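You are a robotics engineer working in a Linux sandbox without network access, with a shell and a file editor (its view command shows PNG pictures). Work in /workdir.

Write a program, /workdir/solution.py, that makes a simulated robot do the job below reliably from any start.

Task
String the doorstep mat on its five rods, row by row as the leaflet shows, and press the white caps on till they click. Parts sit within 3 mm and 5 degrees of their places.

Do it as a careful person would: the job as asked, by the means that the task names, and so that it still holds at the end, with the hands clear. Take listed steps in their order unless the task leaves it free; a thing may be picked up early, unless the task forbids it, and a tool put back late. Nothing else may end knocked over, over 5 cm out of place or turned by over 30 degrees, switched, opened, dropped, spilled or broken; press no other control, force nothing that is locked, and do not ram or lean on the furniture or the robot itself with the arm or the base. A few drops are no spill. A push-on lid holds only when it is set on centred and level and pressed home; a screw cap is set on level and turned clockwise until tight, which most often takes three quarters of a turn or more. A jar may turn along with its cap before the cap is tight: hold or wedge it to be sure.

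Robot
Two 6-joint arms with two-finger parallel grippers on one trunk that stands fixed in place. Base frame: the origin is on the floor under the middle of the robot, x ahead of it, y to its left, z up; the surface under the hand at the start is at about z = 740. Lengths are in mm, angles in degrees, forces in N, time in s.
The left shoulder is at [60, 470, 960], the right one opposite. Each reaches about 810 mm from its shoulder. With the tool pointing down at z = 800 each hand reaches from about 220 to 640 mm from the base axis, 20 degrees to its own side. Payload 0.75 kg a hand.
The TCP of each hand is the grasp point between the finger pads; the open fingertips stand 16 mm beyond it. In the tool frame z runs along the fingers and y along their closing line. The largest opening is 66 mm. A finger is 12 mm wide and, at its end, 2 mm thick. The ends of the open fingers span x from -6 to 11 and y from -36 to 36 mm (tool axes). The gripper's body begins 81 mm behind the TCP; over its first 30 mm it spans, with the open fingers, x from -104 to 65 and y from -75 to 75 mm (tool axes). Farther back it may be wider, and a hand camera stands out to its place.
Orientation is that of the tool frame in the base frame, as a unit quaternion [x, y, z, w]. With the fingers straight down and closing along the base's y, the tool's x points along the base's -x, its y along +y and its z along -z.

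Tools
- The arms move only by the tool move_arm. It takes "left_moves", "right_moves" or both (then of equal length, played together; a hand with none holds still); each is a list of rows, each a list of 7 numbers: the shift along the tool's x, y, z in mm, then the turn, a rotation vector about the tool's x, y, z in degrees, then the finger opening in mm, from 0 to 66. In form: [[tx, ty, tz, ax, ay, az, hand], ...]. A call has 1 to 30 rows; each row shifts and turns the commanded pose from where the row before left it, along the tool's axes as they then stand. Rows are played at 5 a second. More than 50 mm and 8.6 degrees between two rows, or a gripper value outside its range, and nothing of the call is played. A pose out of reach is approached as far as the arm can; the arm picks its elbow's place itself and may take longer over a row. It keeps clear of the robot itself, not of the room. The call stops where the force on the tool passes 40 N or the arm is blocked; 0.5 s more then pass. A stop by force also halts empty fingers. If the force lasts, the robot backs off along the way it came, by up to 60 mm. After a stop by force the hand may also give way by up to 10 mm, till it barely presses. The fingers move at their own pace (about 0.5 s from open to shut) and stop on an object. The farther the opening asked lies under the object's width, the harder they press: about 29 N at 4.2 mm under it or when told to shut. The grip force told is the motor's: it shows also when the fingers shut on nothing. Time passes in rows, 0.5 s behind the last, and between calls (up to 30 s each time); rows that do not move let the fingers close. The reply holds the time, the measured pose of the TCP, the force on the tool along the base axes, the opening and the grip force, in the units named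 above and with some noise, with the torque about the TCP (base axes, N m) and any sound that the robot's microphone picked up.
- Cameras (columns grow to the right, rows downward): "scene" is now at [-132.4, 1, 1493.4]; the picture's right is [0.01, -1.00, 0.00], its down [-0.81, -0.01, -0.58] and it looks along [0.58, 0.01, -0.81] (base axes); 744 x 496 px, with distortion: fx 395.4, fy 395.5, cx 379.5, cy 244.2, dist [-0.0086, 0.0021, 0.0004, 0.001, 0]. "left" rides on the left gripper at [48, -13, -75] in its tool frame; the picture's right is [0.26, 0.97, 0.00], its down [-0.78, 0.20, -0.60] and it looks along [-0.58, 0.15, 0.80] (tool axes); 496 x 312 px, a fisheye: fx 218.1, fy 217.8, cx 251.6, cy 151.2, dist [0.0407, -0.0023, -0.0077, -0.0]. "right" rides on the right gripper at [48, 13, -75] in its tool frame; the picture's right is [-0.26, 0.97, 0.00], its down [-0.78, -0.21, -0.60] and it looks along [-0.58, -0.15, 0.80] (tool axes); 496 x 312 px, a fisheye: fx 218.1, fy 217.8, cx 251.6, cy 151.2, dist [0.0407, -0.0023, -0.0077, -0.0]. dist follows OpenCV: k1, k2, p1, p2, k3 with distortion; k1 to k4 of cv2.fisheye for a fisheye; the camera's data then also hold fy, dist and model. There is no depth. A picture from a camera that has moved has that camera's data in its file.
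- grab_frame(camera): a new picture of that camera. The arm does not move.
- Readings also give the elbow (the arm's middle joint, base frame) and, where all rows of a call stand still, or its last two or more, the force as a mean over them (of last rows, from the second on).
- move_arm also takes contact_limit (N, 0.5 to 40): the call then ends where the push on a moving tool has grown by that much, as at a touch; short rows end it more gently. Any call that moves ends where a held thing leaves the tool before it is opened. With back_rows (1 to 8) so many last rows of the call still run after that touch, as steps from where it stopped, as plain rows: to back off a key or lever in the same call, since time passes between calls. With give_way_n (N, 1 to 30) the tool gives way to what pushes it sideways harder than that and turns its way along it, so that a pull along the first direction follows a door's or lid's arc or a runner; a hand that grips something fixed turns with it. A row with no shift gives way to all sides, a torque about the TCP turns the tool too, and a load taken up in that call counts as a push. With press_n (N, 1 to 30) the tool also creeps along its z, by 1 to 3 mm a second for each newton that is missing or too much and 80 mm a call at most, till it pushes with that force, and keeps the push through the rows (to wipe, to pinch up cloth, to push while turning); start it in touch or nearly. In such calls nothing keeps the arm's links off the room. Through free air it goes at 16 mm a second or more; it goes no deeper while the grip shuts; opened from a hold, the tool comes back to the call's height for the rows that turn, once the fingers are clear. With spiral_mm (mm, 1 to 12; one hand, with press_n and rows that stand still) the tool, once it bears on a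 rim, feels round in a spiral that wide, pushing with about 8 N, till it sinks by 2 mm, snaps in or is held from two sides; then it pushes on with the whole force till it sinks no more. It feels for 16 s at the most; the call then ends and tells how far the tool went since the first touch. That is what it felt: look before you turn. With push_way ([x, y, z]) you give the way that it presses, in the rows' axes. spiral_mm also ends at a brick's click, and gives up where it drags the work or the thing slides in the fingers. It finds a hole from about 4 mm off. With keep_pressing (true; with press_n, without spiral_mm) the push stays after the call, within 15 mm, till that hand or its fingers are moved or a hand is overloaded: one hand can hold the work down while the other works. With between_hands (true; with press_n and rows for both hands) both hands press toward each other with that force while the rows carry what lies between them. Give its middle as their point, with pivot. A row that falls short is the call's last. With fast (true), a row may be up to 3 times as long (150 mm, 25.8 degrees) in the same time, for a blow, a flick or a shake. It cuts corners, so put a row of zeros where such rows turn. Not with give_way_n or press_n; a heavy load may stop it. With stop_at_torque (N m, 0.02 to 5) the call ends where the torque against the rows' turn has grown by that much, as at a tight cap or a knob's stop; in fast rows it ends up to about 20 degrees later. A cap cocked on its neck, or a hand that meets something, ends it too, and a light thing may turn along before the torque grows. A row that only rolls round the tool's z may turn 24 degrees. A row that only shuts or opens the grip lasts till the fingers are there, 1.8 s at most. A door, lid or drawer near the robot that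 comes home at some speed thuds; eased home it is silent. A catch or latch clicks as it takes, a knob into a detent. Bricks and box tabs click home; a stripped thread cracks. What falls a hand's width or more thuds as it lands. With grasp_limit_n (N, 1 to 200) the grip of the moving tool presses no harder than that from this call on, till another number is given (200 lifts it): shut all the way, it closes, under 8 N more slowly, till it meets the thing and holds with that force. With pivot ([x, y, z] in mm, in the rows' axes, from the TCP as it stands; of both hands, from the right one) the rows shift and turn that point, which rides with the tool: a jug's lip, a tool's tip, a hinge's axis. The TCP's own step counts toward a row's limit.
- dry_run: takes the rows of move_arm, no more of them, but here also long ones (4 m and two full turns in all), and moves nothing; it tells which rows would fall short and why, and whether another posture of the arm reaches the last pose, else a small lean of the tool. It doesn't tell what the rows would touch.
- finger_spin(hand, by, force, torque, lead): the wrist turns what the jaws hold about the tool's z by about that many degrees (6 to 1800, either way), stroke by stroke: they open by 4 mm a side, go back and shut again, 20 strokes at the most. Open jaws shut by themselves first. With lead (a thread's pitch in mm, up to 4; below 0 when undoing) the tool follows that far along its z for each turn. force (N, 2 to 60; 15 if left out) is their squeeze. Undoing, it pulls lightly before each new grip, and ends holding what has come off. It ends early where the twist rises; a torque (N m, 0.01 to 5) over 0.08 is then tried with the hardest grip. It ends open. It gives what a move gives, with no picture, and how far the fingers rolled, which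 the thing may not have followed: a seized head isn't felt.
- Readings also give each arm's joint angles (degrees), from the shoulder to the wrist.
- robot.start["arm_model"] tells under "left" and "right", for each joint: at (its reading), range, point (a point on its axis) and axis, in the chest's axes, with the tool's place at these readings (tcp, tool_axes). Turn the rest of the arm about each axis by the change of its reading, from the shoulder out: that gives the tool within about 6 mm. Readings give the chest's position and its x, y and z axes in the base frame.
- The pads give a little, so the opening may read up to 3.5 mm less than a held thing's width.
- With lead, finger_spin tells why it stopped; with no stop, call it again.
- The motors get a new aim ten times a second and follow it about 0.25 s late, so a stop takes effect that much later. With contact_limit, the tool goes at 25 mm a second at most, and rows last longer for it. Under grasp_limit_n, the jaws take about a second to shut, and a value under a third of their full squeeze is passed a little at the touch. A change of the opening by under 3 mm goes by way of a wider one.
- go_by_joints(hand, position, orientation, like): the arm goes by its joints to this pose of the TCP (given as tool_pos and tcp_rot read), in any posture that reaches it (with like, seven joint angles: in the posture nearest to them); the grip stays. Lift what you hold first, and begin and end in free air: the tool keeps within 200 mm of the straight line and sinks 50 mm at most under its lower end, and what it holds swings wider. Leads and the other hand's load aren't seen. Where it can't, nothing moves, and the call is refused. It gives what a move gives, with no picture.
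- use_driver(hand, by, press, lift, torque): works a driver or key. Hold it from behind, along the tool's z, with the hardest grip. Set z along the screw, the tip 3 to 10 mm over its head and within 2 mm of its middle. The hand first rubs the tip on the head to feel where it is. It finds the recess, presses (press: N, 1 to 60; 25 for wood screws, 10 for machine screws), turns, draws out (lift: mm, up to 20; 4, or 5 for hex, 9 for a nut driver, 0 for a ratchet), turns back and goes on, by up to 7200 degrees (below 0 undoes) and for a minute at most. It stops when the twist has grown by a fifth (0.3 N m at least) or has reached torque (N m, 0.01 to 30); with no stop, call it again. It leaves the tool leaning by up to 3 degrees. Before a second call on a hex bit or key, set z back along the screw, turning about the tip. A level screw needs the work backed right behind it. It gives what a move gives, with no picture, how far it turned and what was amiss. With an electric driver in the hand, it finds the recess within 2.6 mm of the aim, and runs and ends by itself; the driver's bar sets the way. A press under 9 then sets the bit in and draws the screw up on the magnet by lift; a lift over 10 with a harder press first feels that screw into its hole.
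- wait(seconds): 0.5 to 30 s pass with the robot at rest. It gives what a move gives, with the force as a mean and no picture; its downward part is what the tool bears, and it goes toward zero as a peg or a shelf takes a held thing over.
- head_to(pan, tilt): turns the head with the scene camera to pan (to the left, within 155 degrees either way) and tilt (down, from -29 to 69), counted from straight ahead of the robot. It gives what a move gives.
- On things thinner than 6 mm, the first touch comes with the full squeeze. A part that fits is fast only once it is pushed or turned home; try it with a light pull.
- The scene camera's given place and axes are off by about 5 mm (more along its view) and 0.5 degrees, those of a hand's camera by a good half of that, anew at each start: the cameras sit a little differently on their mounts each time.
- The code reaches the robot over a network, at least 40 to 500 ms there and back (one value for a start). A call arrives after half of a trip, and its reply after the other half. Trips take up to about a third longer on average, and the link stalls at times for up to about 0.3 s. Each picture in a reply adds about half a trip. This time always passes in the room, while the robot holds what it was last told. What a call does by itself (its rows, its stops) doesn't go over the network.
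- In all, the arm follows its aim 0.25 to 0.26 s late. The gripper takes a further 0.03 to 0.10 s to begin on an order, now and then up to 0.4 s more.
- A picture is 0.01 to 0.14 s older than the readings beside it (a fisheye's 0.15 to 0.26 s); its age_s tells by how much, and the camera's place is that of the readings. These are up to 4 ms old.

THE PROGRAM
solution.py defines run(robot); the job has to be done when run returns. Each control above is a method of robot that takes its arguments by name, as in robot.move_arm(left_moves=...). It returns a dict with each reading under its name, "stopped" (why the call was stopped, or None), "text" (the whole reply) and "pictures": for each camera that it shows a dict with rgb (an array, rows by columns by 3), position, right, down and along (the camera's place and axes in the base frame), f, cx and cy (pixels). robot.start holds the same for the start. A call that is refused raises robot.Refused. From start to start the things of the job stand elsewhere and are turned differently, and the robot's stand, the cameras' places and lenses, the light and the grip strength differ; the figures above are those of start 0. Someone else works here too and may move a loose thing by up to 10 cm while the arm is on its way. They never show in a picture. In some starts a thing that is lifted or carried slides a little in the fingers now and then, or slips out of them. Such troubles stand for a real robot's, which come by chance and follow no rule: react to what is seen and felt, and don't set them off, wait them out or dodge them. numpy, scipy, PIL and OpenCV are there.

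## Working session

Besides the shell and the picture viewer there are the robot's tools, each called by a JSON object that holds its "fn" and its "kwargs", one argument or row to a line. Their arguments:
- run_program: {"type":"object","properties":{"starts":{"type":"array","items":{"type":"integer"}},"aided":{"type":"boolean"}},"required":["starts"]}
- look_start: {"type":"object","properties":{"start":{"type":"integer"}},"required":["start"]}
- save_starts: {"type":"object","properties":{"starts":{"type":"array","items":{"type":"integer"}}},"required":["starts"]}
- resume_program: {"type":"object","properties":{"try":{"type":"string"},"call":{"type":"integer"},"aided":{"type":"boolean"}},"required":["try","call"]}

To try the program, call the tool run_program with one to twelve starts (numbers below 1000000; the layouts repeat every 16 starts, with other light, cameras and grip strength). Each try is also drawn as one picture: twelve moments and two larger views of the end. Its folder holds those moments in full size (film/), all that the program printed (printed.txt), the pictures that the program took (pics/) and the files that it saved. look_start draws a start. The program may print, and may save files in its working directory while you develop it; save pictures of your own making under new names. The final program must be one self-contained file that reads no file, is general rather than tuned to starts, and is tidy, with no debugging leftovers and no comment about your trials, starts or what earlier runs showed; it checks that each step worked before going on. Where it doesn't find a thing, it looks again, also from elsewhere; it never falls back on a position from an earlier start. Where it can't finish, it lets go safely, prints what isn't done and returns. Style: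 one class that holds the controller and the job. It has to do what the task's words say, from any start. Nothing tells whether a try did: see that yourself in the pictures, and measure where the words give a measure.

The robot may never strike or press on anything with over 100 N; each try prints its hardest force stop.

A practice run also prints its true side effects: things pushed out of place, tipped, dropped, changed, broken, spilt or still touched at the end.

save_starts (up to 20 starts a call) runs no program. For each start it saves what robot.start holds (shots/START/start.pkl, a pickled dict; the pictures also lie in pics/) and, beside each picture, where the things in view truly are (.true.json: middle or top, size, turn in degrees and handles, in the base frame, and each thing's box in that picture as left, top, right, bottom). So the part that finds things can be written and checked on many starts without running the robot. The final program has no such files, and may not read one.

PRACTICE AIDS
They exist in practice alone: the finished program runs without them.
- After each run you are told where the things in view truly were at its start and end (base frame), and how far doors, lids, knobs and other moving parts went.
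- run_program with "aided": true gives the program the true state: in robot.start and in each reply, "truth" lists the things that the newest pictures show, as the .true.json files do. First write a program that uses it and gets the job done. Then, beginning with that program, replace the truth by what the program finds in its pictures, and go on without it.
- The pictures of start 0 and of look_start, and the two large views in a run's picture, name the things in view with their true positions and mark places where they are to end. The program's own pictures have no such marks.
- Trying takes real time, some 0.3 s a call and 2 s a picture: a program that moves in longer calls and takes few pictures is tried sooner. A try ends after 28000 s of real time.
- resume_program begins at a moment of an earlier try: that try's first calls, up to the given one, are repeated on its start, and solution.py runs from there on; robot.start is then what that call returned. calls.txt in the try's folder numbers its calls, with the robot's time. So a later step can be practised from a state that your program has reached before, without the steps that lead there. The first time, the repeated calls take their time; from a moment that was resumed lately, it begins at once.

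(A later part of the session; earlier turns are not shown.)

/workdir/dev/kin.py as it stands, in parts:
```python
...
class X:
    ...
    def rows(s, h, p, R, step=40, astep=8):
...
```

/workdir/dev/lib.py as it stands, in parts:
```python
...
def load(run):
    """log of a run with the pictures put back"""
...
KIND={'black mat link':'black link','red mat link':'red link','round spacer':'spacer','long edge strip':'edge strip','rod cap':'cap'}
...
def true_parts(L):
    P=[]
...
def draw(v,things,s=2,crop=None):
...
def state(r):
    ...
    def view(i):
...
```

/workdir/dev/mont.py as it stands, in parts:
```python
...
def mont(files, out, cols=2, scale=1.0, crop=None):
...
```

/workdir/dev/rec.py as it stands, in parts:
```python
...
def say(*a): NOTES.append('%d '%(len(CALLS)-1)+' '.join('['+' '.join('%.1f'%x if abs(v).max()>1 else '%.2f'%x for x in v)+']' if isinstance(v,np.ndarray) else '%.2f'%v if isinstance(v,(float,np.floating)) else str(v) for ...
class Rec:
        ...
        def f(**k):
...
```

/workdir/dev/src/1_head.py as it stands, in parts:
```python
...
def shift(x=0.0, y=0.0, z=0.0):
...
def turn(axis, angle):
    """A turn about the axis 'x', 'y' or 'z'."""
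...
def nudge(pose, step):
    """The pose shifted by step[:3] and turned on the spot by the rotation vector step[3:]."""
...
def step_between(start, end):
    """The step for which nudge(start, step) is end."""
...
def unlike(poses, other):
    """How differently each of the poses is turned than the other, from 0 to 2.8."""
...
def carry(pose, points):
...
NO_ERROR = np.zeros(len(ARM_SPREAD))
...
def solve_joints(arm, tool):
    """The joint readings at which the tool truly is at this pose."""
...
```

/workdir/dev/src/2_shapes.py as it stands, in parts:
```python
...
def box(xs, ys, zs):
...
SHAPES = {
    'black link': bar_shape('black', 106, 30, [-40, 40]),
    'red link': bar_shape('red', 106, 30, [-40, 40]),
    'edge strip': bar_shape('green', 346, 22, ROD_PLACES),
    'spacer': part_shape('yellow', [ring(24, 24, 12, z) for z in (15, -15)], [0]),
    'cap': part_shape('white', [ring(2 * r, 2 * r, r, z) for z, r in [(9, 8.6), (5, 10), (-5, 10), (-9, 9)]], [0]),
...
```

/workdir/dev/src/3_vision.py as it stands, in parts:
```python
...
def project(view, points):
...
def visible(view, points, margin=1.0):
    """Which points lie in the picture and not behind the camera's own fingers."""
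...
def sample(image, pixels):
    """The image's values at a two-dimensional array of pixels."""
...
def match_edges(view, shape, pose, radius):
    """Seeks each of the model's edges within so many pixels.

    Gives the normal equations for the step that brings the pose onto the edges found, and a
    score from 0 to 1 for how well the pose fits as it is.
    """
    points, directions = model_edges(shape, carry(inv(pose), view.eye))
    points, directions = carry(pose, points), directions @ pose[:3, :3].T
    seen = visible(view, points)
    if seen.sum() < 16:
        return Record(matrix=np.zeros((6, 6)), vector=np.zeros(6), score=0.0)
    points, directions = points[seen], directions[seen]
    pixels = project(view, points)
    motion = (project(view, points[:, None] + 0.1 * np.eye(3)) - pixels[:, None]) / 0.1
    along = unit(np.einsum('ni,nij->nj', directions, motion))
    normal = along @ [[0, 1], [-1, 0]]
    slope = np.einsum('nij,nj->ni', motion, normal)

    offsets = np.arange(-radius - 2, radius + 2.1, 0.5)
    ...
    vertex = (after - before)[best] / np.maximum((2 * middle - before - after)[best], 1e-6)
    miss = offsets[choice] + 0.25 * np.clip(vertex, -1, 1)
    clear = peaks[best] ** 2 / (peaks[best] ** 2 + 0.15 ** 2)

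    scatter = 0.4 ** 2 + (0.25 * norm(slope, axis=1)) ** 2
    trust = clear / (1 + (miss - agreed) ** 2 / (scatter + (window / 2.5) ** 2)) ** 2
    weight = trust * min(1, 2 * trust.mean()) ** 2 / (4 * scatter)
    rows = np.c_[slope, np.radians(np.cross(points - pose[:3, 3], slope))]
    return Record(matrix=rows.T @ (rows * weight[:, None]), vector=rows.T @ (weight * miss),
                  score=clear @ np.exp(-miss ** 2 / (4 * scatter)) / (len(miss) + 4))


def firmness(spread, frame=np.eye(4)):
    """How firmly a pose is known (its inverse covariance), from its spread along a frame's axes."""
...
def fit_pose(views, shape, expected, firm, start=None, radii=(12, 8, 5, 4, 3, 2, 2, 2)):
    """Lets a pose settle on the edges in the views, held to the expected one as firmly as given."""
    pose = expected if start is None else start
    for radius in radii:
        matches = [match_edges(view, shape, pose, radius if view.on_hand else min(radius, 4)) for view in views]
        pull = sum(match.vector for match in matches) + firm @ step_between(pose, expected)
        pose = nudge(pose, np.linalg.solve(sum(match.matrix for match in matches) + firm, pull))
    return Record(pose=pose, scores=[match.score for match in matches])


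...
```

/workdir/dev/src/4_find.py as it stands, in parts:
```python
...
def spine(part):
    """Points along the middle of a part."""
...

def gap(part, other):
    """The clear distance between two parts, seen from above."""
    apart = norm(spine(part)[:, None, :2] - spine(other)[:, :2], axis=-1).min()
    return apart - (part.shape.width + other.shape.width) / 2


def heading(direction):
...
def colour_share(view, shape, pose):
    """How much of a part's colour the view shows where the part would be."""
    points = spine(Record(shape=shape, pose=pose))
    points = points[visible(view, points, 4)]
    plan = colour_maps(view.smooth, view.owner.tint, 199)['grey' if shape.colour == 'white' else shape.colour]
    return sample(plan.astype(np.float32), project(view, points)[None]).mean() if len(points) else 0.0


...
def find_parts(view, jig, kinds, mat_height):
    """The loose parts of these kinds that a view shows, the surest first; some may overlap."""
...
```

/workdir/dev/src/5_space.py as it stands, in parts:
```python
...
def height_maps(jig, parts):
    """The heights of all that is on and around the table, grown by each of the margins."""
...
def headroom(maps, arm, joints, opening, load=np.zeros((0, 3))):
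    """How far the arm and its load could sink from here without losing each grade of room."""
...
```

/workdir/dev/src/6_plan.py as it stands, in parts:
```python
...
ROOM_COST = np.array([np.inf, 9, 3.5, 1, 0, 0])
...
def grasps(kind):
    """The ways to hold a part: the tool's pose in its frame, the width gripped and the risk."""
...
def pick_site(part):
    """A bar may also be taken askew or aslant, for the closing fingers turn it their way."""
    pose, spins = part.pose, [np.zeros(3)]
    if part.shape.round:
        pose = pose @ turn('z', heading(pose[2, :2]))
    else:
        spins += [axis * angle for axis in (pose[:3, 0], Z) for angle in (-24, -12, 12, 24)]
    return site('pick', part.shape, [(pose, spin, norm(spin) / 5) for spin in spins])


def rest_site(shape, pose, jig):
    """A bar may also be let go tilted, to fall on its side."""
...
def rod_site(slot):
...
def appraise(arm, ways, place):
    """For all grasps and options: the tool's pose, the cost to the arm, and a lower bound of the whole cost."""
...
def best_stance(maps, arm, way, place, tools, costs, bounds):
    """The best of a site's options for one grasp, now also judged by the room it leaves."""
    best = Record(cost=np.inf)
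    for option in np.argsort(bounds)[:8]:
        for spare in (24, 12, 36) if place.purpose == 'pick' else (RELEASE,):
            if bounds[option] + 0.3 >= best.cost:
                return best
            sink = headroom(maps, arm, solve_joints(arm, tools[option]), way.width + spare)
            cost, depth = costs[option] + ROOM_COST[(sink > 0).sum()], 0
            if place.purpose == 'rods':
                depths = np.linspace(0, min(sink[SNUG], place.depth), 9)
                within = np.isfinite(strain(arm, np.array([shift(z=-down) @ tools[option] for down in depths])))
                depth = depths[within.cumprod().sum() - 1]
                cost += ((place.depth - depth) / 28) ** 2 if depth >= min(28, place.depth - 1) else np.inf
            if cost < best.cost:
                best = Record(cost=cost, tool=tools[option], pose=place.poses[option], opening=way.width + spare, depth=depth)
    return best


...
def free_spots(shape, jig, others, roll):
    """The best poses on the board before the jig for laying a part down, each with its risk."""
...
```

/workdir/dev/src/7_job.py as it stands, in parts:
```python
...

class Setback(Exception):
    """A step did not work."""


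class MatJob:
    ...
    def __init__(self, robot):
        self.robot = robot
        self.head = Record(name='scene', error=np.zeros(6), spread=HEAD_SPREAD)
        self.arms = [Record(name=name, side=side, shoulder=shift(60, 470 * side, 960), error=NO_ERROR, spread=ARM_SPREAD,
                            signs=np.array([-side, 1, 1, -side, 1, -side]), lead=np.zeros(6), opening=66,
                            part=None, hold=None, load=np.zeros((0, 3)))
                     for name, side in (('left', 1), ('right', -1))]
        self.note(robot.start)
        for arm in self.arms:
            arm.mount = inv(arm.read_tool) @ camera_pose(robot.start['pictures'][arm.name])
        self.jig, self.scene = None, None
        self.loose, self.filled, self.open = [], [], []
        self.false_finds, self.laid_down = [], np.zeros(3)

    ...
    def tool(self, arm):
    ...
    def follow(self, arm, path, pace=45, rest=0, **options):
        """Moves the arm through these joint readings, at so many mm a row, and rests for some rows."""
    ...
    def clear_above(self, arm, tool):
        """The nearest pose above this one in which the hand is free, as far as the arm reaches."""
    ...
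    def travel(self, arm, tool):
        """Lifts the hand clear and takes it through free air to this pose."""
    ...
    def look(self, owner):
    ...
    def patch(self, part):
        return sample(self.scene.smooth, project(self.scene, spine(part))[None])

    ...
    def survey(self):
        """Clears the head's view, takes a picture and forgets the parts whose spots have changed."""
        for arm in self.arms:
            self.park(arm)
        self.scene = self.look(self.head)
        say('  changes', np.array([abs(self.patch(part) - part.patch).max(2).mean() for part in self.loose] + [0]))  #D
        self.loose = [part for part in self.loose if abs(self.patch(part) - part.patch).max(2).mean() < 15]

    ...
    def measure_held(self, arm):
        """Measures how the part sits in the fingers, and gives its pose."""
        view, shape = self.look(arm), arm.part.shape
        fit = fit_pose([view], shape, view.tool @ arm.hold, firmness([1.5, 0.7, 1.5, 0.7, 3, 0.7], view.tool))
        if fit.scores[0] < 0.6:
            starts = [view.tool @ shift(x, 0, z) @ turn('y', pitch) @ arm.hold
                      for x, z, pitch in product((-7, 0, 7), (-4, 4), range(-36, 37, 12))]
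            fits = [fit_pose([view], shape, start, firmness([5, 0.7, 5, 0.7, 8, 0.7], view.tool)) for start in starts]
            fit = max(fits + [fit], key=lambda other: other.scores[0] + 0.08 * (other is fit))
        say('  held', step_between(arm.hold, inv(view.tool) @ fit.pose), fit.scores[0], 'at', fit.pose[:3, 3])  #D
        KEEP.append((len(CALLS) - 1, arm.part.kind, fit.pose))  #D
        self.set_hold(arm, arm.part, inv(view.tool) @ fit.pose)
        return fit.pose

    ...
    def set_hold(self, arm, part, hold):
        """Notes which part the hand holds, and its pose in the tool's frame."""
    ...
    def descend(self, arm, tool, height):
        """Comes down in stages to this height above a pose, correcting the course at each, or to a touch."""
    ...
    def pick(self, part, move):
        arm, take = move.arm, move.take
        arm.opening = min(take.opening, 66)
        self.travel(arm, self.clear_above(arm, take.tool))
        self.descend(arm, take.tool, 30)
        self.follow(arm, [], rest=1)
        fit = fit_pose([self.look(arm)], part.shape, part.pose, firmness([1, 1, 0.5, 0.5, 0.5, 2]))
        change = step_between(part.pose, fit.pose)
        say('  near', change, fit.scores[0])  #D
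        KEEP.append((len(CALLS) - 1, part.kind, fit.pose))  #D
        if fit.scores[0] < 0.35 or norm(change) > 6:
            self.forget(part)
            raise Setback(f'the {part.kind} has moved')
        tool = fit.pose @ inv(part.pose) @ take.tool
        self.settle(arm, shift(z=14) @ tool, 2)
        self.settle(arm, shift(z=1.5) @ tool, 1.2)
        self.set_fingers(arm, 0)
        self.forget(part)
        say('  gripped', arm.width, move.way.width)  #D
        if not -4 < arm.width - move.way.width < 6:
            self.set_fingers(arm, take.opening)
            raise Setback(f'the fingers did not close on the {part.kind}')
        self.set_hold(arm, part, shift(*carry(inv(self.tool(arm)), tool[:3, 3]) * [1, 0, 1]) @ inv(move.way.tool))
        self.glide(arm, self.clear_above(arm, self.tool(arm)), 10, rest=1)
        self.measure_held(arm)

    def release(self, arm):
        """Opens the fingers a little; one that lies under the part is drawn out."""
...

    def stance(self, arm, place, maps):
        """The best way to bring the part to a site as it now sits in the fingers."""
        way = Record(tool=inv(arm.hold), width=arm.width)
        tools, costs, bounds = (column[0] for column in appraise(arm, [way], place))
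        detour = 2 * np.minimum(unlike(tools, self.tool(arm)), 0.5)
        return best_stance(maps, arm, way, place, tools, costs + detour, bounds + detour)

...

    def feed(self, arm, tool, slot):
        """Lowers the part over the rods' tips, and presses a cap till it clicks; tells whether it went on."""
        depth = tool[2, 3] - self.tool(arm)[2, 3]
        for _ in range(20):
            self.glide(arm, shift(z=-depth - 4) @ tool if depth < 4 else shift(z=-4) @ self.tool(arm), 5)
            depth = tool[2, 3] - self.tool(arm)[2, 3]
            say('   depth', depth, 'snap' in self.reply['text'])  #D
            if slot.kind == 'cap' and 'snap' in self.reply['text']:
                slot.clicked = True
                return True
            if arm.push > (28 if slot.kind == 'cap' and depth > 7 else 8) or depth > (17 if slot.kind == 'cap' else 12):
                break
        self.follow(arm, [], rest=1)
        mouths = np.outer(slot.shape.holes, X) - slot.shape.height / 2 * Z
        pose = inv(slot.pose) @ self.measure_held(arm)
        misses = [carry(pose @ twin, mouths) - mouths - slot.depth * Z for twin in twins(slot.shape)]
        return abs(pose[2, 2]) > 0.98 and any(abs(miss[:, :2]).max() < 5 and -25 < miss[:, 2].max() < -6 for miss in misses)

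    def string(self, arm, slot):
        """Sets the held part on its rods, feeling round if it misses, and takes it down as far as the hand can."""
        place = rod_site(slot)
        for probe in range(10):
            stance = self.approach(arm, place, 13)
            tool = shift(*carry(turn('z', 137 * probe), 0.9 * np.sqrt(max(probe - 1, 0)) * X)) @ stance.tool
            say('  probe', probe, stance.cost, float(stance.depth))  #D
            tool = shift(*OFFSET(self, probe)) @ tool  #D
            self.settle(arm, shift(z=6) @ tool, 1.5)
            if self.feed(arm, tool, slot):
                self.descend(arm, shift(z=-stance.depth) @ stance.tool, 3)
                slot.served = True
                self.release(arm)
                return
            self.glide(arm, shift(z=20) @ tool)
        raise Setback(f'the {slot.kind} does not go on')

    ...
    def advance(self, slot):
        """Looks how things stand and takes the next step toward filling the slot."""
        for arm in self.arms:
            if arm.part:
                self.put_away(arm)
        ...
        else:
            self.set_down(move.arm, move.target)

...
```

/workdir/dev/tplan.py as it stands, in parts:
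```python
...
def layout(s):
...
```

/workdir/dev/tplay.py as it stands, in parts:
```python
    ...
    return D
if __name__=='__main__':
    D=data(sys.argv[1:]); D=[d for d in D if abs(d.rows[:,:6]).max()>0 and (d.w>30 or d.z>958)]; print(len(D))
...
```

View /workdir/view/m0.png

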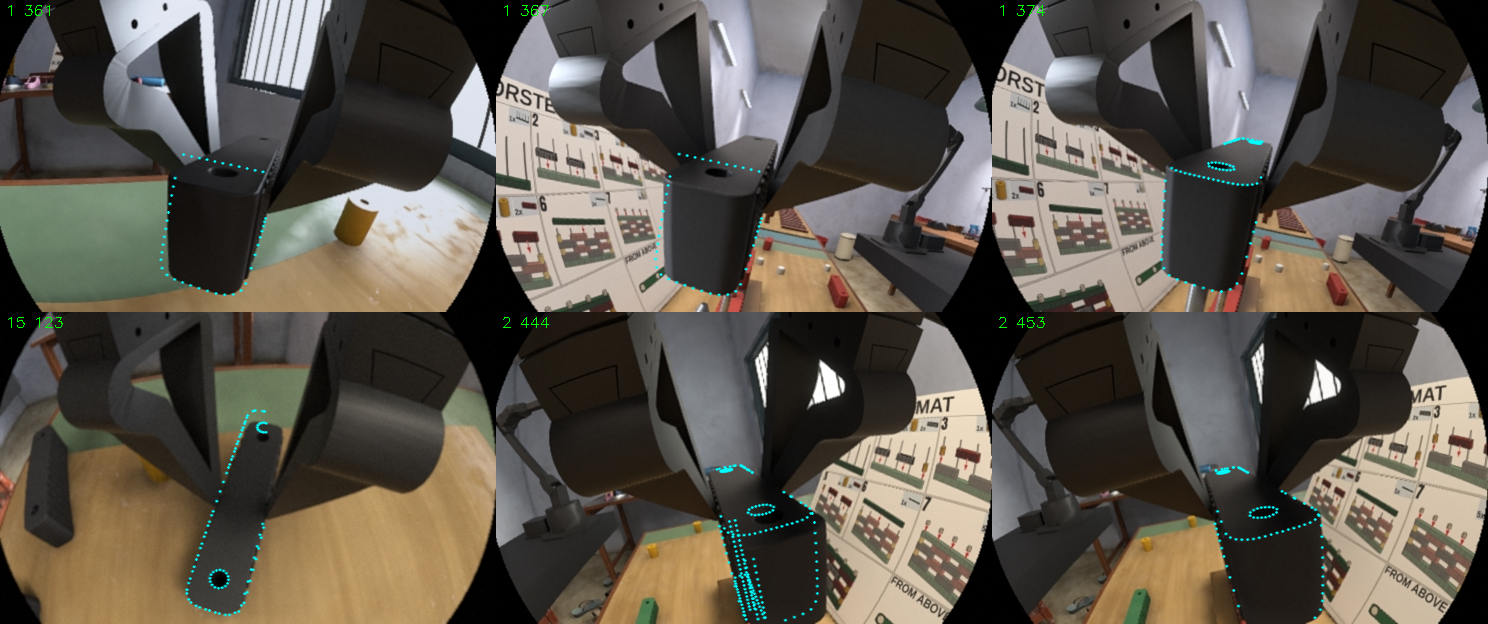

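```bash
cd /workdir/dev; cat > mkheld.py <<'E'
from lib import *
import re
D=[]
for d in sorted(glob.glob('/workdir/runs/%s_*/'%sys.argv[1])):
    r=d.split('/')[-2]
    try: S=state(r)
    except Exception as e: print(r,e); continue
    calls={int(m[1]) for l in open(d+'log.txt') for m in [re.match(r'(\d+)\s+held',l)] if m}
    for i,k,p in S.keep:
        if i in calls and k in SHAPES:
            v=S.view(i); del v.linear; v.smooth=None
            D.append(Record(name='%s:%d'%(r,i),view=v,kind=k,hold=inv(v.tool)@p))
pickle.dump(D,open('/tmp/held%s.p'%sys.argv[2],'wb')); print(len(D))
E
python mkheld.py '01[013]' A
python - <<'E'
import re
p='/workdir/dev/src/3_vision.py'; s=open(p).read()
s=s.replace('''    Gives the normal equations for the step that brings the pose onto the edges found, and a
    score from 0 to 1 for how well the pose fits as it is.
''','''    Gives the normal equations for the step that brings the pose onto the edges found, a score
    from 0 to 1 for how well the pose fits as it is, and the evidence: how much it explains.
''')
s=s.replace("vector=np.zeros(6), score=0.0)","vector=np.zeros(6), score=0.0, evidence=0.0)")
s=s.replace('''    return Record(matrix=rows.T @ (rows * weight[:, None]), vector=rows.T @ (weight * miss),
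                  score=clear @ np.exp(-miss ** 2 / (4 * scatter)) / (len(miss) + 4))
''','''    hits = clear * np.exp(-miss ** 2 / (4 * scatter))
    crowding = np.exp(-norm(pixels[:, None] - pixels, axis=-1) ** 2 / 25).sum(1)
    return Record(matrix=rows.T @ (rows * weight[:, None]), vector=rows.T @ (weight * miss),
                  score=hits.sum() / (len(hits) + 4), evidence=((hits - 0.3) / crowding).sum())
''')
s=s.replace("return Record(pose=pose, scores=[match.score for match in matches])","return Record(pose=pose, scores=[match.score for match in matches], evidence=sum(match.evidence for match in matches))")
open(p,'w').write(s)
E
cat > theld.py <<'E'
from lib import *
import time
from multiprocessing import Pool
D=pickle.load(open('/tmp/heldA.p','rb'))
def prep(v):
    v=Record(**vars(v)); v.smooth = cv2.GaussianBlur(v.rgb.astype(np.float32), (0, 0), 0.7); v.linear = cv2.GaussianBlur((v.rgb.astype(np.float32) / 255) ** 2.2, (0, 0), 0.7); return v
def one(i):
    d=D[i]; v=prep(d.view); rng=np.random.default_rng(i); sh=SHAPES[d.kind]
    x,z,p=rng.uniform(-1,1,3)*[6,8,12]*(i%3>0)
    prior=shift(x,0,z+8)@turn('y',p)@shift(z=-8)@d.hold; t=time.time()
    fit=measure_gripped(v,sh,prior); h=inv(v.tool)@fit.pose
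    mouths=np.outer(sh.holes,X)-sh.height/2*Z
    e=norm((carry(inv(d.hold)@h,mouths)-mouths)[:,:2],axis=1).max()
    return i,e,step_between(d.hold,h),fit.scores[0],fit.evidence,match_edges(v,sh,v.tool@d.hold,2),time.time()-t,fit.pose,(x,z,p)
if __name__=='__main__':
    R=Pool(2).map(one,range(0,len(D),int(sys.argv[1]))); ims=[]
    print(len(R),'median',np.median([r[1] for r in R]),'p90',np.percentile([r[1] for r in R],90),'t',np.mean([r[6] for r in R]))
    for i,e,s,sc,ev,m,t,pose,pert in R:
        if e>1.5 or abs(s[3:]).max()>4:
            print(D[i].name,D[i].kind,'%.1f'%e,s.round(1),'new %.2f %.0f old %.2f %.0f'%(sc,ev,m.score,m.evidence),np.round(pert))
            im=draw(D[i].view,[Record(shape=SHAPES[D[i].kind],pose=pose)],1)[60:,100:400].copy(); cv2.putText(im,D[i].name[2:],(5,15),0,0.5,(0,255,0)); ims.append(im)
    if ims: mont(ims[:15],'/workdir/view/m0.png',cols=5)
E
cat >> src/4_find.py <<'E'


def measure_gripped(view, shape, hold):
    """The pose of a part between the fingers, where it may have slid or swung from the given hold."""
    pinch = view.tool @ shift(2, 0, 8)
    expected = view.tool @ hold

    def settled(x, z, pitch, spread, radii):
        start = pinch @ shift(x, 0, z) @ turn('y', pitch) @ inv(pinch) @ expected
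        at_pinch = np.eye(6)
        at_pinch[:3, 3:] = np.radians(np.cross(np.eye(3), pinch[:3, 3] - start[:3, 3])).T
        fit = fit_pose([view], shape, start, at_pinch.T @ firmness(spread, pinch) @ at_pinch, radii=radii)
        fit.merit = fit.evidence - norm(step_between(pinch, fit.pose @ inv(expected) @ pinch) / [3, 3, 3, 5, 5, 5])
        return fit

    fit = settled(0, 0, 0, [1.5, 0.7, 1.5, 0.7, 3, 0.7], (12, 8, 5, 4, 3, 2, 2, 2))
    if fit.scores[0] > 0.68:
        return fit
    slides = product((-6, 0, 6), (-7, 0, 7, 14), range(-30, 31, 6))
    return max([fit] + [settled(*slide, [4, 0.7, 4, 0.7, 4, 0.7], (10, 6, 4, 3, 2, 2, 2)) for slide in slides], key=lambda fit: fit.merit)
E
export OMP_NUM_THREADS=1; time python theld.py 2
```

```text
353
177 median 0.18980444214618025 p90 1.3365929646176016 t 0.9561686205998653
010_start0:139 black link 1.6 [ 0.8  0.8  2.4 -0.1  2.5 -0.8] new 0.77 22 old 0.64 20 [-3. -3.  8.]
010_start0:253 spacer 7.6 [-4.8  0.7  5.6 -0.  -2.5 -0.1] new 0.70 6 old 0.79 11 [-2.  8. -4.]
010_start0:392 black link 6.4 [-4.7 -0.4  3.1  0.3 -2.9  0.2] new 0.53 13 old 0.71 20 [  1.  -1. -10.]
010_start2:671 edge strip 2.9 [ 1.4  0.3 -1.9  0.3  0.4  0.4] new 0.67 19 old 0.69 18 [  5.   0. -10.]
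010_start2:735 cap 1.7 [-1.   0.5  2.2 -0.1  0.8  0. ] new 0.62 4 old 0.58 4 [-0.  6.  4.]
010_start2:772 cap 4.6 [-2.3 -0.3  3.8 -0.  -1.9  0.1] new 0.70 5 old 0.66 5 [-1.  4. -4.]
011_start2:148 black link 1.9 [-0.5  0.9  2.4  0.1 -2.1  0.8] new 0.70 18 old 0.65 15 [5. 0. 4.]
011_start2:444 black link 5.2 [ 4.  -0.1 -3.4 -0.2 -0.2  0.1] new 0.57 17 old 0.42 4 [-0.  0.  0.]
013_start1:105 black link 1.6 [ 1.1  0.  -0.6 -0.1  1.1 -0.6] new 0.58 17 old 0.70 19 [-1. -7. -5.]
013_start1:361 black link 6.2 [ -8.6   0.   -5.6   0.7 -16.9   0.1] new 0.63 21 old 0.44 6 [-0.  0.  0.]
013_start1:389 black link 0.9 [ 2.2 -0.5  5.1 -0.1  5.1 -0.3] new 0.42 15 old 0.70 22 [ 1.  3. -7.]
013_start1:608 edge strip 9.5 [-2.6 -0.5 10.3  0.7  7.1  0.2] new 0.50 7 old 0.60 20 [-4.  7.  2.]
013_start1:648 edge strip 16.2 [  8.7   0.3 -11.2   0.3   5.9   0.4] new 0.49 11 old 0.61 20 [ 5. -6. 10.]
013_start1:669 cap 1.4 [  2.9   0.8  -5.4   0.1 -12.2   0.1] new 0.47 3 old 0.57 5 [  3.  -7. -12.]
013_start15:312 red link 1.7 [ 0.9  0.3 -1.5  0.   0.7  0.1] new 0.68 17 old 0.78 22 [ 0. -4.  3.]
013_start6:400 black link 1.9 [ 0.4  1.4  4.9  0.1  1.4 -0.4] new 0.74 21 old 0.64 21 [ 1.  6. -3.]
013_start6:652 cap 5.0 [-2.5  0.5  4.5 -0.  -1.1 -0. ] new 0.69 6 old 0.65 5 [-5.  0.  9.]
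013_start6:679 cap 2.8 [ 1.8  0.5 -2.8  0.1  0.8  0. ] new 0.50 3 old 0.51 3 [ 5. -2.  6.]
real	1m25.926s
user	2m48.740s
sys	0m0.188s
```

```bash
cd /workdir/dev; python - <<'E'
p='/workdir/dev/src/4_find.py'; s=open(p).read()
s=s[:s.index('def measure_gripped')]+'''def measure_gripped(view, shape, hold):
    """The pose of a part between the fingers, where it may have slid or swung from the given hold."""
    pinch, expected = view.tool @ shift(2, 0, 8), view.tool @ hold

    def settled(pose, x, z, pitch, spread=4):
        start = pinch @ shift(x, 0, z) @ turn('y', pitch) @ inv(pinch) @ pose
        slide = step_between(np.eye(4), inv(pinch) @ start @ inv(expected) @ pinch) * [1, 0, 1, 0, 1, 0]
        at_pinch = np.eye(6)
        at_pinch[:3, 3:] = np.radians(np.cross(np.eye(3), pinch[:3, 3] - start[:3, 3])).T
        firm = at_pinch.T @ firmness([spread, 0.7, spread, 0.7, 2 * spread, 0.7], pinch) @ at_pinch
        fit = fit_pose([view], shape, pinch @ nudge(np.eye(4), slide) @ inv(pinch) @ expected, firm, start, (9, 5, 3, 2, 2, 2))
        fit.merit = fit.evidence - np.log1p(norm(step_between(pinch, fit.pose @ inv(expected) @ pinch)) ** 2 / 9) / 2
        return fit

    def improved(best):
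        for _ in range(4):
            fits = [settled(best.pose, -0.5 * away, 0.87 * away, pitch) for away, pitch in product((-4, 0, 4), (-5, 0, 5))]
            before, best = best, max(fits + [best], key=lambda fit: fit.merit)
            if best.merit < before.merit + 0.5:
                return before
        return best

    fits = [improved(settled(expected, 0, 0, 0, 1.5))]
    if fits[0].scores[0] < 0.68:
        far = [settled(expected, *slide) for slide in product((-6, 0, 6), (-7, 0, 7, 14), range(-32, 33, 8))]
        fits += [improved(fit) for fit in sorted(far, key=lambda fit: -fit.merit)[:3]]
    return max(fits, key=lambda fit: fit.merit + 0.5 * (fit is fits[0]))
'''
open(p,'w').write(s)
E
export OMP_NUM_THREADS=1; time python theld.py 2
```

```text
177 median 0.15995594580102665 p90 1.2179198997703815 t 0.627445137433413
010_start0:174 black link 3.1 [ 3.2 -0.   0.2  0.   3.4  0. ] new 0.42 14 old 0.64 21 [ 5.  0. 11.]
010_start0:635 edge strip 9.6 [-10.7  -0.2   0.4   0.3 -11.3   0.1] new 0.70 19 old 0.80 4 [-0. -0. -0.]
010_start2:671 edge strip 2.7 [ 1.2  0.5 -1.9  0.2  0.3  0.2] new 0.67 19 old 0.69 18 [  5.   0. -10.]
010_start2:735 cap 1.5 [-0.9  0.4  1.8 -0.1  0.2 -0. ] new 0.60 5 old 0.58 4 [-0.  6.  4.]
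010_start2:772 cap 4.6 [-2.3 -0.3  3.7 -0.  -1.9  0.1] new 0.71 5 old 0.66 5 [-1.  4. -4.]
011_start2:444 black link 4.9 [ 3.7 -0.  -3.6 -0.3 -0.8 -0.2] new 0.64 18 old 0.42 4 [-0.  0.  0.]
013_start1:361 black link 6.3 [ -8.5   0.5  -5.2   0.5 -16.6  -0.2] new 0.65 21 old 0.44 6 [-0.  0.  0.]
013_start1:608 edge strip 2.3 [-5.8  0.  -2.6  0.3 -1.6  0.1] new 0.48 11 old 0.60 20 [-4.  7.  2.]
013_start1:669 cap 1.4 [  2.9   0.8  -5.4   0.1 -12.2   0.1] new 0.47 3 old 0.57 5 [  3.  -7. -12.]
013_start1:697 cap 3.1 [ 1.7 -0.4 -2.7  0.   1.3 -0. ] new 0.74 7 old 0.70 5 [0. 0. 0.]
013_start15:127 black link 2.6 [ 0.8  0.8  4.4  0.1  3.9 -0.8] new 0.71 18 old 0.62 16 [ 5.  3. -7.]
013_start6:400 black link 2.7 [ 1.   0.8  3.   0.2  4.  -1.1] new 0.78 25 old 0.64 21 [ 1.  6. -3.]
013_start6:652 cap 5.0 [-2.5  0.5  4.4 -0.  -1.3 -0.1] new 0.69 6 old 0.65 5 [-5.  0.  9.]
013_start6:679 cap 2.5 [ 1.6  0.4 -2.4  0.   1.2  0. ] new 0.49 3 old 0.51 3 [ 5. -2.  6.]
real	1m1.652s
user	1m51.271s
sys	0m0.190s
```

View /workdir/view/m0.png

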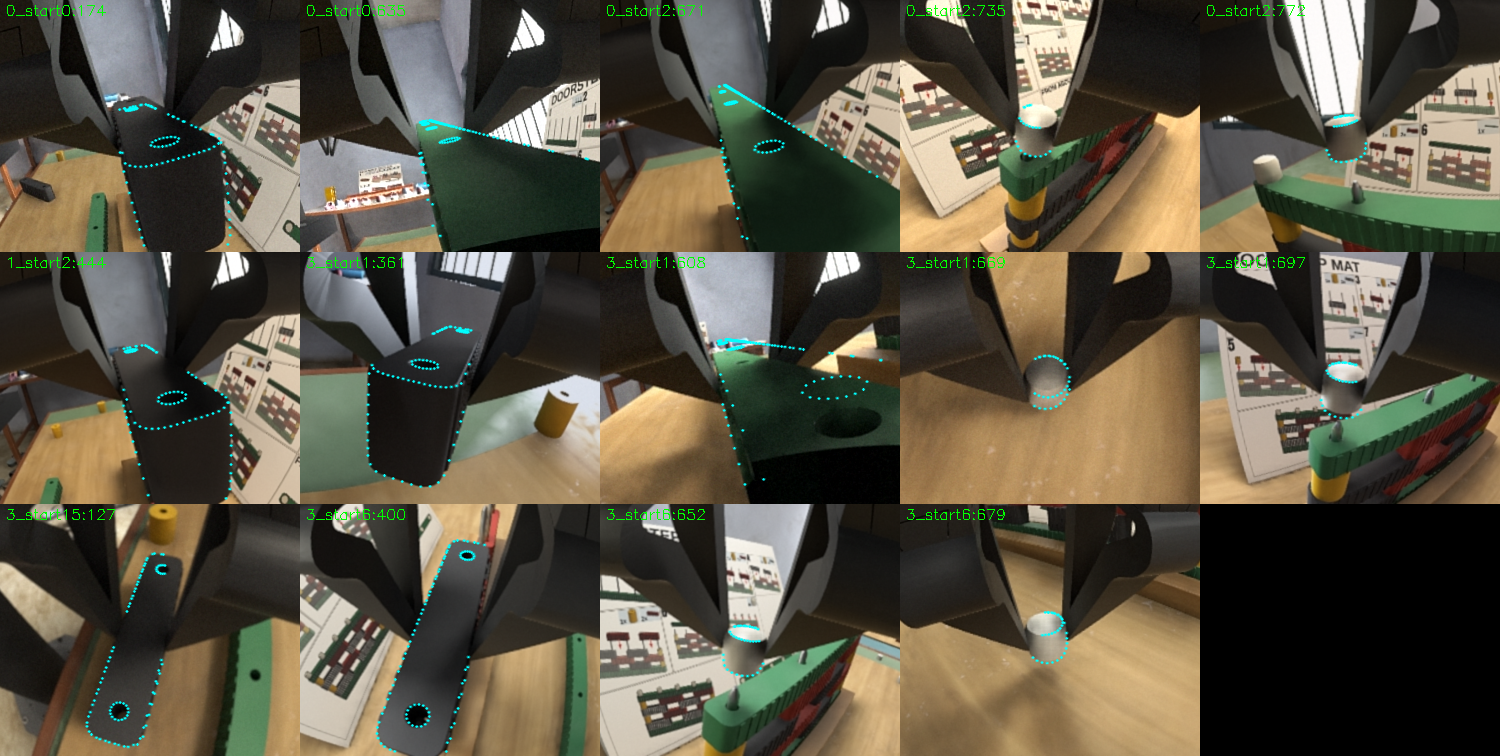

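```bash
cd /workdir/dev; python - <<'E'
p='/workdir/dev/src/4_find.py'; s=open(p).read()
s=s.replace("firm, start, (9, 5, 3, 2, 2, 2))","firm, start)")
s=s.replace('''    fits = [improved(settled(expected, 0, 0, 0, 1.5))]
''','''    first = settled(expected, 0, 0, 0, 1.5)
    if first.scores[0] > 0.55 and norm(step_between(expected, first.pose)) < 2:
        return first
    fits = [improved(first)]
''')
s=s.replace('''    points = spine(Record(shape=shape, pose=pose))
    points = points[visible(view, points, 4)]
''','''    points = core(Record(shape=shape, pose=pose))
    points = points[visible(view, points, 4)]
''')
s=s.replace('''def gap(part, other):''','''def core(part):
    """Points throughout a part, short of its surface."""
    return (spine(part)[:, None] + np.array(box(*[(-5, 0, 5)] * 3)) @ part.pose[:3, :3].T).reshape(-1, 3)


def gap(part, other):''')
open(p,'w').write(s)
E
cat > t.py <<'E'
from lib import *
for r in ('013_start7','013_start15','013_start6'):
    S=state(r); L=S.L
    calls=[i for i,l in enumerate(L) if l[0]=='grab_frame' and l[1]['camera']=='scene'][:14]
    P=true_parts(L[:1]); v0=S.view(calls[0]); tj=[t for t in L[0][2]['truth'] if t['name'] not in KIND]
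    P=[p for p in find_parts(v0,S.jig,list(SHAPES),0)][:18]
    print(r,' '.join(p.kind[:3] for p in P))
    for c in calls[1::2]:
        v=S.view(c); g=np.median(v.smooth[150:350])/np.median(v0.smooth[150:350])
        D=[np.log((sample(v.smooth,project(v,core(p))[None])+20)/(sample(v0.smooth,project(v0,core(p))[None])+20)) for p in P]
        print('%3d %.2f'%(c,g),step_between(v0.told,v.told).round(2)[3:],' '.join('%3.0f'%(100*abs(d.mean((0,1))).max()) for d in D))
E
python t.py
```

```text
013_start7 edg cap red cap spa cap cap spa cap spa spa bla bla red red bla bla cap
 79 0.95 [0. 0. 0.]   4   5   4   6   4   6   6   4   4   4   4   5   4   5   4   6   3   5
118 0.95 [0. 0. 0.]   3   5   3   6   4   4   6   5   3   4   4  71   4   6   4   6   4  12
151 0.95 [0. 0. 0.]   3   4   3   6   3   5   4   5   2   4   4  71  77   6   6   7   5  10
159 0.95 [0. 0. 0.]   3   5   3   7   3   4   5   4   4   5   4  71  76   5   4   7   5  10
167 0.95 [0. 0. 0.]   4   5   3   6   3   6   4   4   4   5   5  70  77   4   4   7   4   9
175 0.95 [0. 0. 0.]   4   5   3   6   4   5   4   6   4   4   4  70  76   7   4   5   3  11
183 0.95 [0. 0. 0.]   4   3   4   5   3   4   4   4   6   4   4  71  77   5   7   6   4  11
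013_start15 edg red spa spa red red spa red spa bla bla cap cap bla cap bla cap cap
 79 1.00 [-0. -0. -0.]   0   1   0   0   0   1   1   1   3   1   0   0   1   1   1   0   1   1
112 1.00 [-0. -0. -0.]   0   1   1   1   1   1   1   1   1   0   1   1   1   0   0 128   0   0
168 1.00 [-0. -0. -0.]   0   0   1   1   1   1   2   1   3   0   0   1   1 108   0 128   0   0
192 1.00 [-0. -0. -0.]   1   0   2   0   1   0   2   0  90   1   1   1   1 108   1 128   0   1
227 1.00 [-0. -0. -0.]   0   0   1   1   1   1   2   0  90   0   1   1   1 108   0 128   1   1
259 1.00 [-0. -0. -0.]   0   0  51   0   1   0   2   0  90   1   0   1   1 108   1 128   0   0
293 1.00 [-0. -0. -0.]   0   0  51   1   0 102   2   0  90   0   0   0   1 108   0 128   0   0
013_start6 edg red spa red red spa cap cap cap bla spa cap red bla spa spa bla bla
 79 1.02 [-0. -0. -0.]   2   2   1   2   2   5   1   1   1   3   4   2   1   2   2   2   1   1
119 1.02 [-0. -0. -0.]   2   2   2   2   2   3   2   1   1   2   3   1   2   3   4   4 130   2
151 1.02 [-0. -0. -0.]   2   1   1   2   1   2   2   1   2 102   2   3   1   3   4   4 130   2
156 1.02 [-0. -0. -0.]   2   1   1   1   1   3   2   2   0 102   1   3   2   3   4   4 129   3
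196 1.03 [-0. -0. -0.]   2   2   1   2   2  86   2   1   1 103   2   4   1   2   4   4 129   2
201 1.02 [-0. -0. -0.]   2   3   1   2   2  87   2   1   0 103   2   3   1   3   5   5 129   3
239 1.03 [-0. -0. -0.]   2   2  75   2   2  85   1   2   2 102   2   2   1   3   5   5 129   2
```

```bash
cd /workdir/dev; cat > ed.py <<'E'
def edit(f,*pairs):
    p='/workdir/dev/src/'+f; s=open(p).read()
    for a,b in zip(pairs[::2],pairs[1::2]):
        if isinstance(a,tuple):
            i=s.index(a[0]); j=s.index(a[1],i+1) if a[1] else len(s); s=s[:i]+b+s[j:]
        else:
            assert s.count(a)==1,(s.count(a),a); s=s.replace(a,b)
    open(p,'w').write(s)
E
python - <<'E'
from ed import edit
edit('7_job.py',
"        return sample(self.scene.smooth, project(self.scene, spine(part))[None])",
'''        """The logarithm of the colour that the head sees at a part's place."""
        return np.log(sample(self.scene.smooth, project(self.scene, core(part))[None]) + 20).mean((0, 1))''',
"np.array([abs(self.patch(part) - part.patch).max(2).mean() for part in self.loose] + [0]))","np.sort([abs(self.patch(part) - part.patch).max() for part in self.loose] + [0])[-3:])",
"abs(self.patch(part) - part.patch).max(2).mean() < 15]","abs(self.patch(part) - part.patch).max() < 0.2]",
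("        view, shape = self.look(arm), arm.part.shape","        say('  held'"),
'''        view = self.look(arm)
        fit = measure_gripped(view, arm.part.shape, arm.hold)
''',
"part=None, hold=None,","part=None, way=None, hold=None,",
"        self.set_hold(arm, part, shift(*carry(inv(self.tool","        arm.way = move.way\n        self.set_hold(arm, part, shift(*carry(inv(self.tool",
("    def stance(self","    def feed("),
'''    def stance(self, arm, way, place, maps):
        """The best of a site's options for a grasp, with the hand turning no more than need be."""
        tools, costs, bounds = (column[0] for column in appraise(arm, [way], place))
        detour = 2 * np.minimum(unlike(tools, self.tool(arm)), 0.5)
        return best_stance(maps, arm, way, place, tools, costs + detour, bounds + detour)

    def approach(self, arm, slot):
        """Brings the part just over its rods, measuring it again there; gives the stance taken."""
        for _ in range(3):
            stance = self.stance(arm, Record(tool=inv(arm.hold), width=arm.width), rod_site(slot), self.maps())
            if stance.cost == np.inf:
                break
            step = step_between(self.tool(arm), stance.tool)
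            if norm(step[:2]) > 10 or norm(step[3:]) > 5 or step[2] > -7:
                self.travel(arm, self.clear_above(arm, stance.tool))
            self.descend(arm, stance.tool, 13)
            self.follow(arm, [], rest=1)
            self.measure_held(arm)
            if norm(step_between(stance.tool, stance.pose @ inv(arm.hold))) < 5:
                stance.tool = stance.pose @ inv(arm.hold)
                return stance
        raise Setback(f'the {slot.kind} sits badly in the fingers')

    def set_down(self, arm, stance):
        tool = shift(z=max(0, (stance.pose - stance.tool @ arm.hold)[2, 3])) @ stance.tool
        self.travel(arm, self.clear_above(arm, tool))
        self.descend(arm, tool, 6)
        self.descend(arm, tool, -3)
        self.laid_down = stance.pose[:3, 3]
        self.release(arm)

    def put_away(self, arm):
        """Lays the held part on the board wherever that can be done."""
        shape, maps = arm.part.shape, self.maps()
        stances = [self.stance(arm, arm.way, rest_site(shape, spot.pose, self.jig), maps)
                   for roll in (0, 90) for spot in free_spots(shape, self.jig, self.loose, roll)]
        stances = [stance for stance in stances if stance.cost < np.inf]
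        if not stances:
            raise Setback(f'there is no room to lay the {arm.part.kind} down')
        self.set_down(arm, min(stances, key=lambda stance: stance.cost - 8 * abs(stance.pose[2, 2])))

''',
'''        place = rod_site(slot)
        for probe in range(10):
            stance = self.approach(arm, place, 13)
            tool = shift(*carry(turn('z', 137 * probe), 0.9 * np.sqrt(max(probe - 1, 0)) * X)) @ stance.tool
''','''        for probe in PROBES:
            stance = self.approach(arm, slot)
            tool = shift(*carry(turn('z', heading(np.cross(Z, stance.tool[:3, 1] + stance.tool[:3, 0] / 10))), np.r_[probe, 0])) @ stance.tool
''',
"            self.set_down(move.arm, move.target)","            self.set_down(move.arm, move.give)",
'''

class Setback''','''
# Where a part is tried on its rods, one after the other: along the gap between the fingers and across it.
PROBES = [(0, 0), (0, 0), (2, 0.5), (-2, -0.5), (0, 2), (0, -2), (4, 0), (-4, 0), (2.5, -2), (-2.5, 2)]


class Setback''')
edit('6_plan.py',
"                cost += ((place.depth - depth) / 28) ** 2 if depth >= min(28, place.depth - 1) else np.inf\n",
'''                short = max(0, 1 - depth / min(28, place.depth - 1))
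                cost += ((place.depth - depth) / 28) ** 2 + (60 * short if short < 0.4 else np.inf)
''')
E
cat > t.py <<'E'
from lib import *
M=[]
for d in sorted(glob.glob('/workdir/runs/013_*/state.pkl')):
    for m in pickle.load(open(d,'rb'))['moves']: M.append((d.split('/')[3],)+m)
# true lead at the end of each move = aim - reading, by direction of the last leg
import collections
for r in sorted({m[0] for m in M}):
  for arm in ('left','right'):
    o=''
    for j in (0,1,2,3,4):
        A=[]
        for m in M:
            if m[0]==r and m[1]==arm and len(m[7]) and (m[5]>0 or m[4]<9) and abs(m[10])<7:
                P=np.vstack([m[2],m[7]]); d=P[-1,j]-P[-2,j]; A.append((d,P[-1,j]+m[8][j]-m[9][j]))
        A=np.array(A)
        for sg in (1,-1): a=A[sg*A[:,0]>0.4,1]; o+=' %5.2f(%.2f)'%(np.median(a),np.subtract(*np.percentile(a,[84,16]))/2)
        o+=' |'
    print(r[9:].rjust(2),arm[0],o)
E
python t.py
```

```text
 0 l   0.07(0.18) -0.12(0.15) |  0.48(0.38) -1.74(0.53) |  0.34(0.32) -0.35(0.33) | -0.18(0.26)  0.05(0.33) |  0.06(0.27) -0.14(0.26) |
 0 r   0.09(0.14) -0.14(0.14) |  0.45(0.32) -1.50(0.33) |  0.32(0.32) -0.29(0.46) |  0.05(0.23)  0.10(0.25) |  0.25(0.17) -0.19(0.27) |
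 1 l   0.06(0.20) -0.09(0.18) |  0.51(0.40) -1.75(0.41) |  0.25(0.42) -0.37(0.61) |  0.02(0.42) -0.07(0.30) |  0.28(0.27) -0.14(0.34) |
 1 r   0.07(0.25) -0.09(0.12) |  0.49(0.37) -2.00(0.37) |  0.37(0.47) -0.46(0.54) |  0.13(0.35)  0.03(0.26) |  0.30(0.27) -0.18(0.32) |
10 l   0.20(0.11) -0.12(0.21) |  0.46(0.36) -1.42(0.45) |  0.40(0.19) -0.33(0.42) |  0.08(0.40) -0.08(0.34) |  0.18(0.29) -0.20(0.29) |
10 r   0.20(0.11) -0.15(0.13) |  0.36(0.41) -1.18(0.53) |  0.35(0.30) -0.40(0.40) |  0.19(0.30) -0.03(0.40) |  0.10(0.45) -0.20(0.27) |
11 l   0.17(0.23) -0.31(0.13) |  0.41(0.51) -1.40(0.28) |  0.52(0.43) -0.58(0.45) |  0.02(0.53) -0.07(0.44) |  0.29(0.62) -0.20(0.43) |
11 r   0.32(0.25) -0.17(0.35) |  0.43(0.59) -1.39(0.39) |  0.21(0.33) -0.72(0.64) | -0.04(0.39) -0.11(0.32) |  0.30(0.31) -0.14(0.23) |
15 l   0.10(0.14) -0.08(0.16) |  0.49(0.29) -1.77(0.42) |  0.32(0.40) -0.45(0.54) |  0.06(0.33) -0.06(0.33) |  0.15(0.25) -0.23(0.28) |
15 r   0.16(0.21) -0.14(0.11) |  0.44(0.35) -1.61(0.47) |  0.37(0.37) -0.40(0.35) |  0.05(0.21) -0.10(0.37) |  0.32(0.19) -0.20(0.24) |
 3 l   0.28(0.16) -0.23(0.16) |  0.46(0.41) -1.45(0.38) |  0.39(0.34) -0.66(0.45) |  0.08(0.30) -0.06(0.38) |  0.28(0.22) -0.19(0.37) |
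 3 r   0.11(0.15)  0.05(0.19) |  0.54(0.49) -1.67(0.47) |  0.30(0.50) -0.39(0.49) |  0.06(0.29) -0.06(0.30) |  0.24(0.36) -0.17(0.38) |
 6 l   0.14(0.13) -0.16(0.14) |  0.46(0.40) -1.87(0.40) |  0.36(0.39) -0.67(0.90) |  0.13(0.24) -0.17(0.21) |  0.35(0.30) -0.16(0.30) |
 6 r   0.03(0.25) -0.00(0.14) |  0.44(0.47) -1.43(0.47) |  0.24(0.45) -0.30(0.62) |  0.02(0.31) -0.10(0.39) |  0.50(0.45) -0.22(0.37) |
 7 l   0.23(0.28) -0.20(0.20) |  0.47(0.47) -1.35(0.40) |  0.35(0.52) -0.36(0.38) | -0.02(0.28) -0.01(0.30) |  0.29(0.24) -0.12(0.33) |
 7 r   0.11(0.15) -0.07(0.11) |  0.33(0.64) -1.29(0.19) |  0.75(0.36) -0.14(0.62) |  0.01(0.24) -0.11(0.36) |  0.47(0.33) -0.45(0.28) |
```

```bash
cd /workdir/dev; cat > t.py <<'E'
from tplan import *
arms=[Record(name=n,side=g,shoulder=shift(60,470*g,960),error=NO_ERROR) for n,g in (('left',1),('right',-1))]
for s,xy in ((5,(608,82)),(7,(617,119)),(1,(614,-179))):
    jig,P=layout(s); p=min(P,key=lambda p:norm(p.pose[:2,3]-xy)); maps=height_maps(jig,P); src=pick_site(p); ways=grasps(p.kind); R=[]
    for arm in arms:
        T,C,B=appraise(arm,ways,src)
        for w,o in np.argwhere(np.isfinite(B)):
            for spare in (12,24):
                sink=headroom(maps,arm,solve_joints(arm,T[w,o]),ways[w].width+spare)
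                if sink[0]>-2: R.append((ways[w].cost+C[w,o]+ROOM_COST[max(1,(sink>0).sum())],arm.name,ways[w].tool[:3,3],'lean %.0f'%np.degrees(np.arccos(-T[w,o][2,2])),'spin %.1f'%src.costs[o],'rank',(B[w]<B[w,o]).sum(),spare,sink[:4].round(1),solve_joints(arm,T[w,o]).round()))
    print(s,len(R))
    for r in sorted(R,key=lambda r:r[0])[:6]: print('%.1f'%r[0],*r[1:])
E
python t.py
```

```text
5 0
7 2
25.3 left [-40.     0.    25.68] lean 35 spin 2.4 rank 5 12 [   1.5  -80.   -90.8 -111.7] [-20.  66.  39. -36.  68.  84.]
25.5 left [-40.     0.    25.21] lean 44 spin 2.4 rank 6 24 [   4.5  -84.7  -85.7 -111.8] [-17.  66.  43. -47.  67.  76.]
1 113
6.9 right [-40.     0.    21.76] lean 25 spin 0.0 rank 0 24 [  2.3   1.8   0.8 -16. ] [ 17.  60.  48.  26.  66. -81.]
8.9 right [-20.     0.    25.68] lean 35 spin 0.0 rank 0 24 [  1.5   1.    0.  -12. ] [ 16.  60.  50.  38.  63. -88.]
9.2 right [-20.     0.    25.76] lean 25 spin 0.0 rank 0 24 [  1.5   1.    0.  -12. ] [ 19.  61.  44.  25.  67. -78.]
9.5 right [-40.     0.    21.68] lean 35 spin 0.0 rank 0 24 [  4.1   0.6  -0.4 -16. ] [ 14.  59.  53.  38.  63. -91.]
9.9 right [-40.     0.    21.21] lean 43 spin 0.0 rank 0 24 [  1.8   1.3  -2.9 -13.7] [ 12.  60.  56.  48.  62. -99.]
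10.1 right [ 0.   0.  24.5] lean 50 spin 0.0 rank 0 24 [ 1.5  1.   0.  -3.2] [  14.   63.   52.   56.   62. -101.]
```

```bash
cd /workdir/dev; python - <<'E'
from ed import edit
edit('6_plan.py',"for angle in (-24, -12, 12, 24)]","for angle in (-24, -12, -5, 5, 12, 24)]","short < 0.4","short < 0.56")
E
sed -i 's/for spare in (12,24)/for spare in (7,12)/; s/,(1,(614,-179)))/)/' t.py; python t.py; export OMP_NUM_THREADS=1; time python tplan.py 4 5
```

```text
5 0
7 5
17.7 left [-40.     0.    21.68] lean 35 spin 1.0 rank 6 12 [  -0.9  -15.5  -48.6 -118.1] [-20.  63.  46. -37.  62.  74.]
19.9 left [-20.     0.    25.21] lean 43 spin 1.0 rank 5 12 [   1.5  -36.   -82.5 -128.7] [-20.  63.  47. -47.  58.  87.]
20.3 left [-20.    0.   24.5] lean 50 spin 1.0 rank 6 12 [   1.5  -69.9  -75.8 -124.8] [-18.  64.  50. -57.  57.  96.]
20.9 left [-40.     0.    25.68] lean 35 spin 1.0 rank 6 12 [   3.1  -11.5  -44.6 -114.1] [-20.  62.  46. -37.  62.  74.]
25.3 left [-40.     0.    25.68] lean 35 spin 2.4 rank 9 12 [   1.5  -80.   -90.8 -111.7] [-20.  66.  39. -36.  68.  84.]
4:  b:L6(l43/43 s20 q40 f11) b:L32(l34/57 s20 q104 @376,193)L6(l25/90 s10 q73 f34) s:L7(l20/20 s-5 q59 @456,-6)R1(l30/30 s2 q51 f11) s:L1(l20/20 s-5 q49 f18) r:R23(l15/15 s-0 q64 @456,-46)L17(l50/50 s40 q31 f80) r:R12(l50/50 s40 q36 f0) b:L3(l43/43 s20 q40 f0) b:L29(l0/53 s-20 q65 @456,-86)R5(l15/90 s-0 q68 f0) s:L7(l20/20 s-5 q59 @456,-6)R1(l30/30 s2 q51 f0) s:L1(l20/20 s1 q48 f0) r:R14(l0/0 s-0 q60 @456,-86)L9(l50/50 s40 q31 f20) r:R7(l50/50 s40 q36 f0) e:FAIL[403.  75.] c:R8(l0/0 s-2 q59 @416,-46)L2(l20/20 s3 q50 f0) c:R8(l0/0 s-2 q59 @416,-46)L3(l30/30 s5 q49 f0) c:R7(l50/50 s10 q35 f0) t6
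5:  b:FAIL[608.  82.] b:L26(l5/0 s40 q94 @326,143)R8(l43/43 s10 q43 f62) s:R6(l40/40 s6 q64 f0) s:L1(l20/20 s-5 q56 f18) r:R15(l50/50 s40 q33 f74) r:R11(l28/25 s-0 q41 f38) b:L2(l35/35 s-0 q45 f15) b:L8(l0/0 s-0 q103 @326,143)R2(l43/43 s10 q44 f8) s:L6(l10/10 s-4 q94 @326,63)R0(l10/10 s-1 q47 f1) s:L1(l20/20 s-5 q56 f0) r:L6(l50/50 s-0 q37 f5) r:R1(l25/25 s10 q45 f0) e:R4(l50/50 s10 q39 f0) c:R8(l0/0 s-2 q65 @406,-56)L2(l20/20 s3 q58 f0) c:R5(l50/50 s6 q43 f0) c:R4(l40/40 s4 q52 f0) t14
real	0m15.018s
user	0m21.182s
sys	0m0.157s
```

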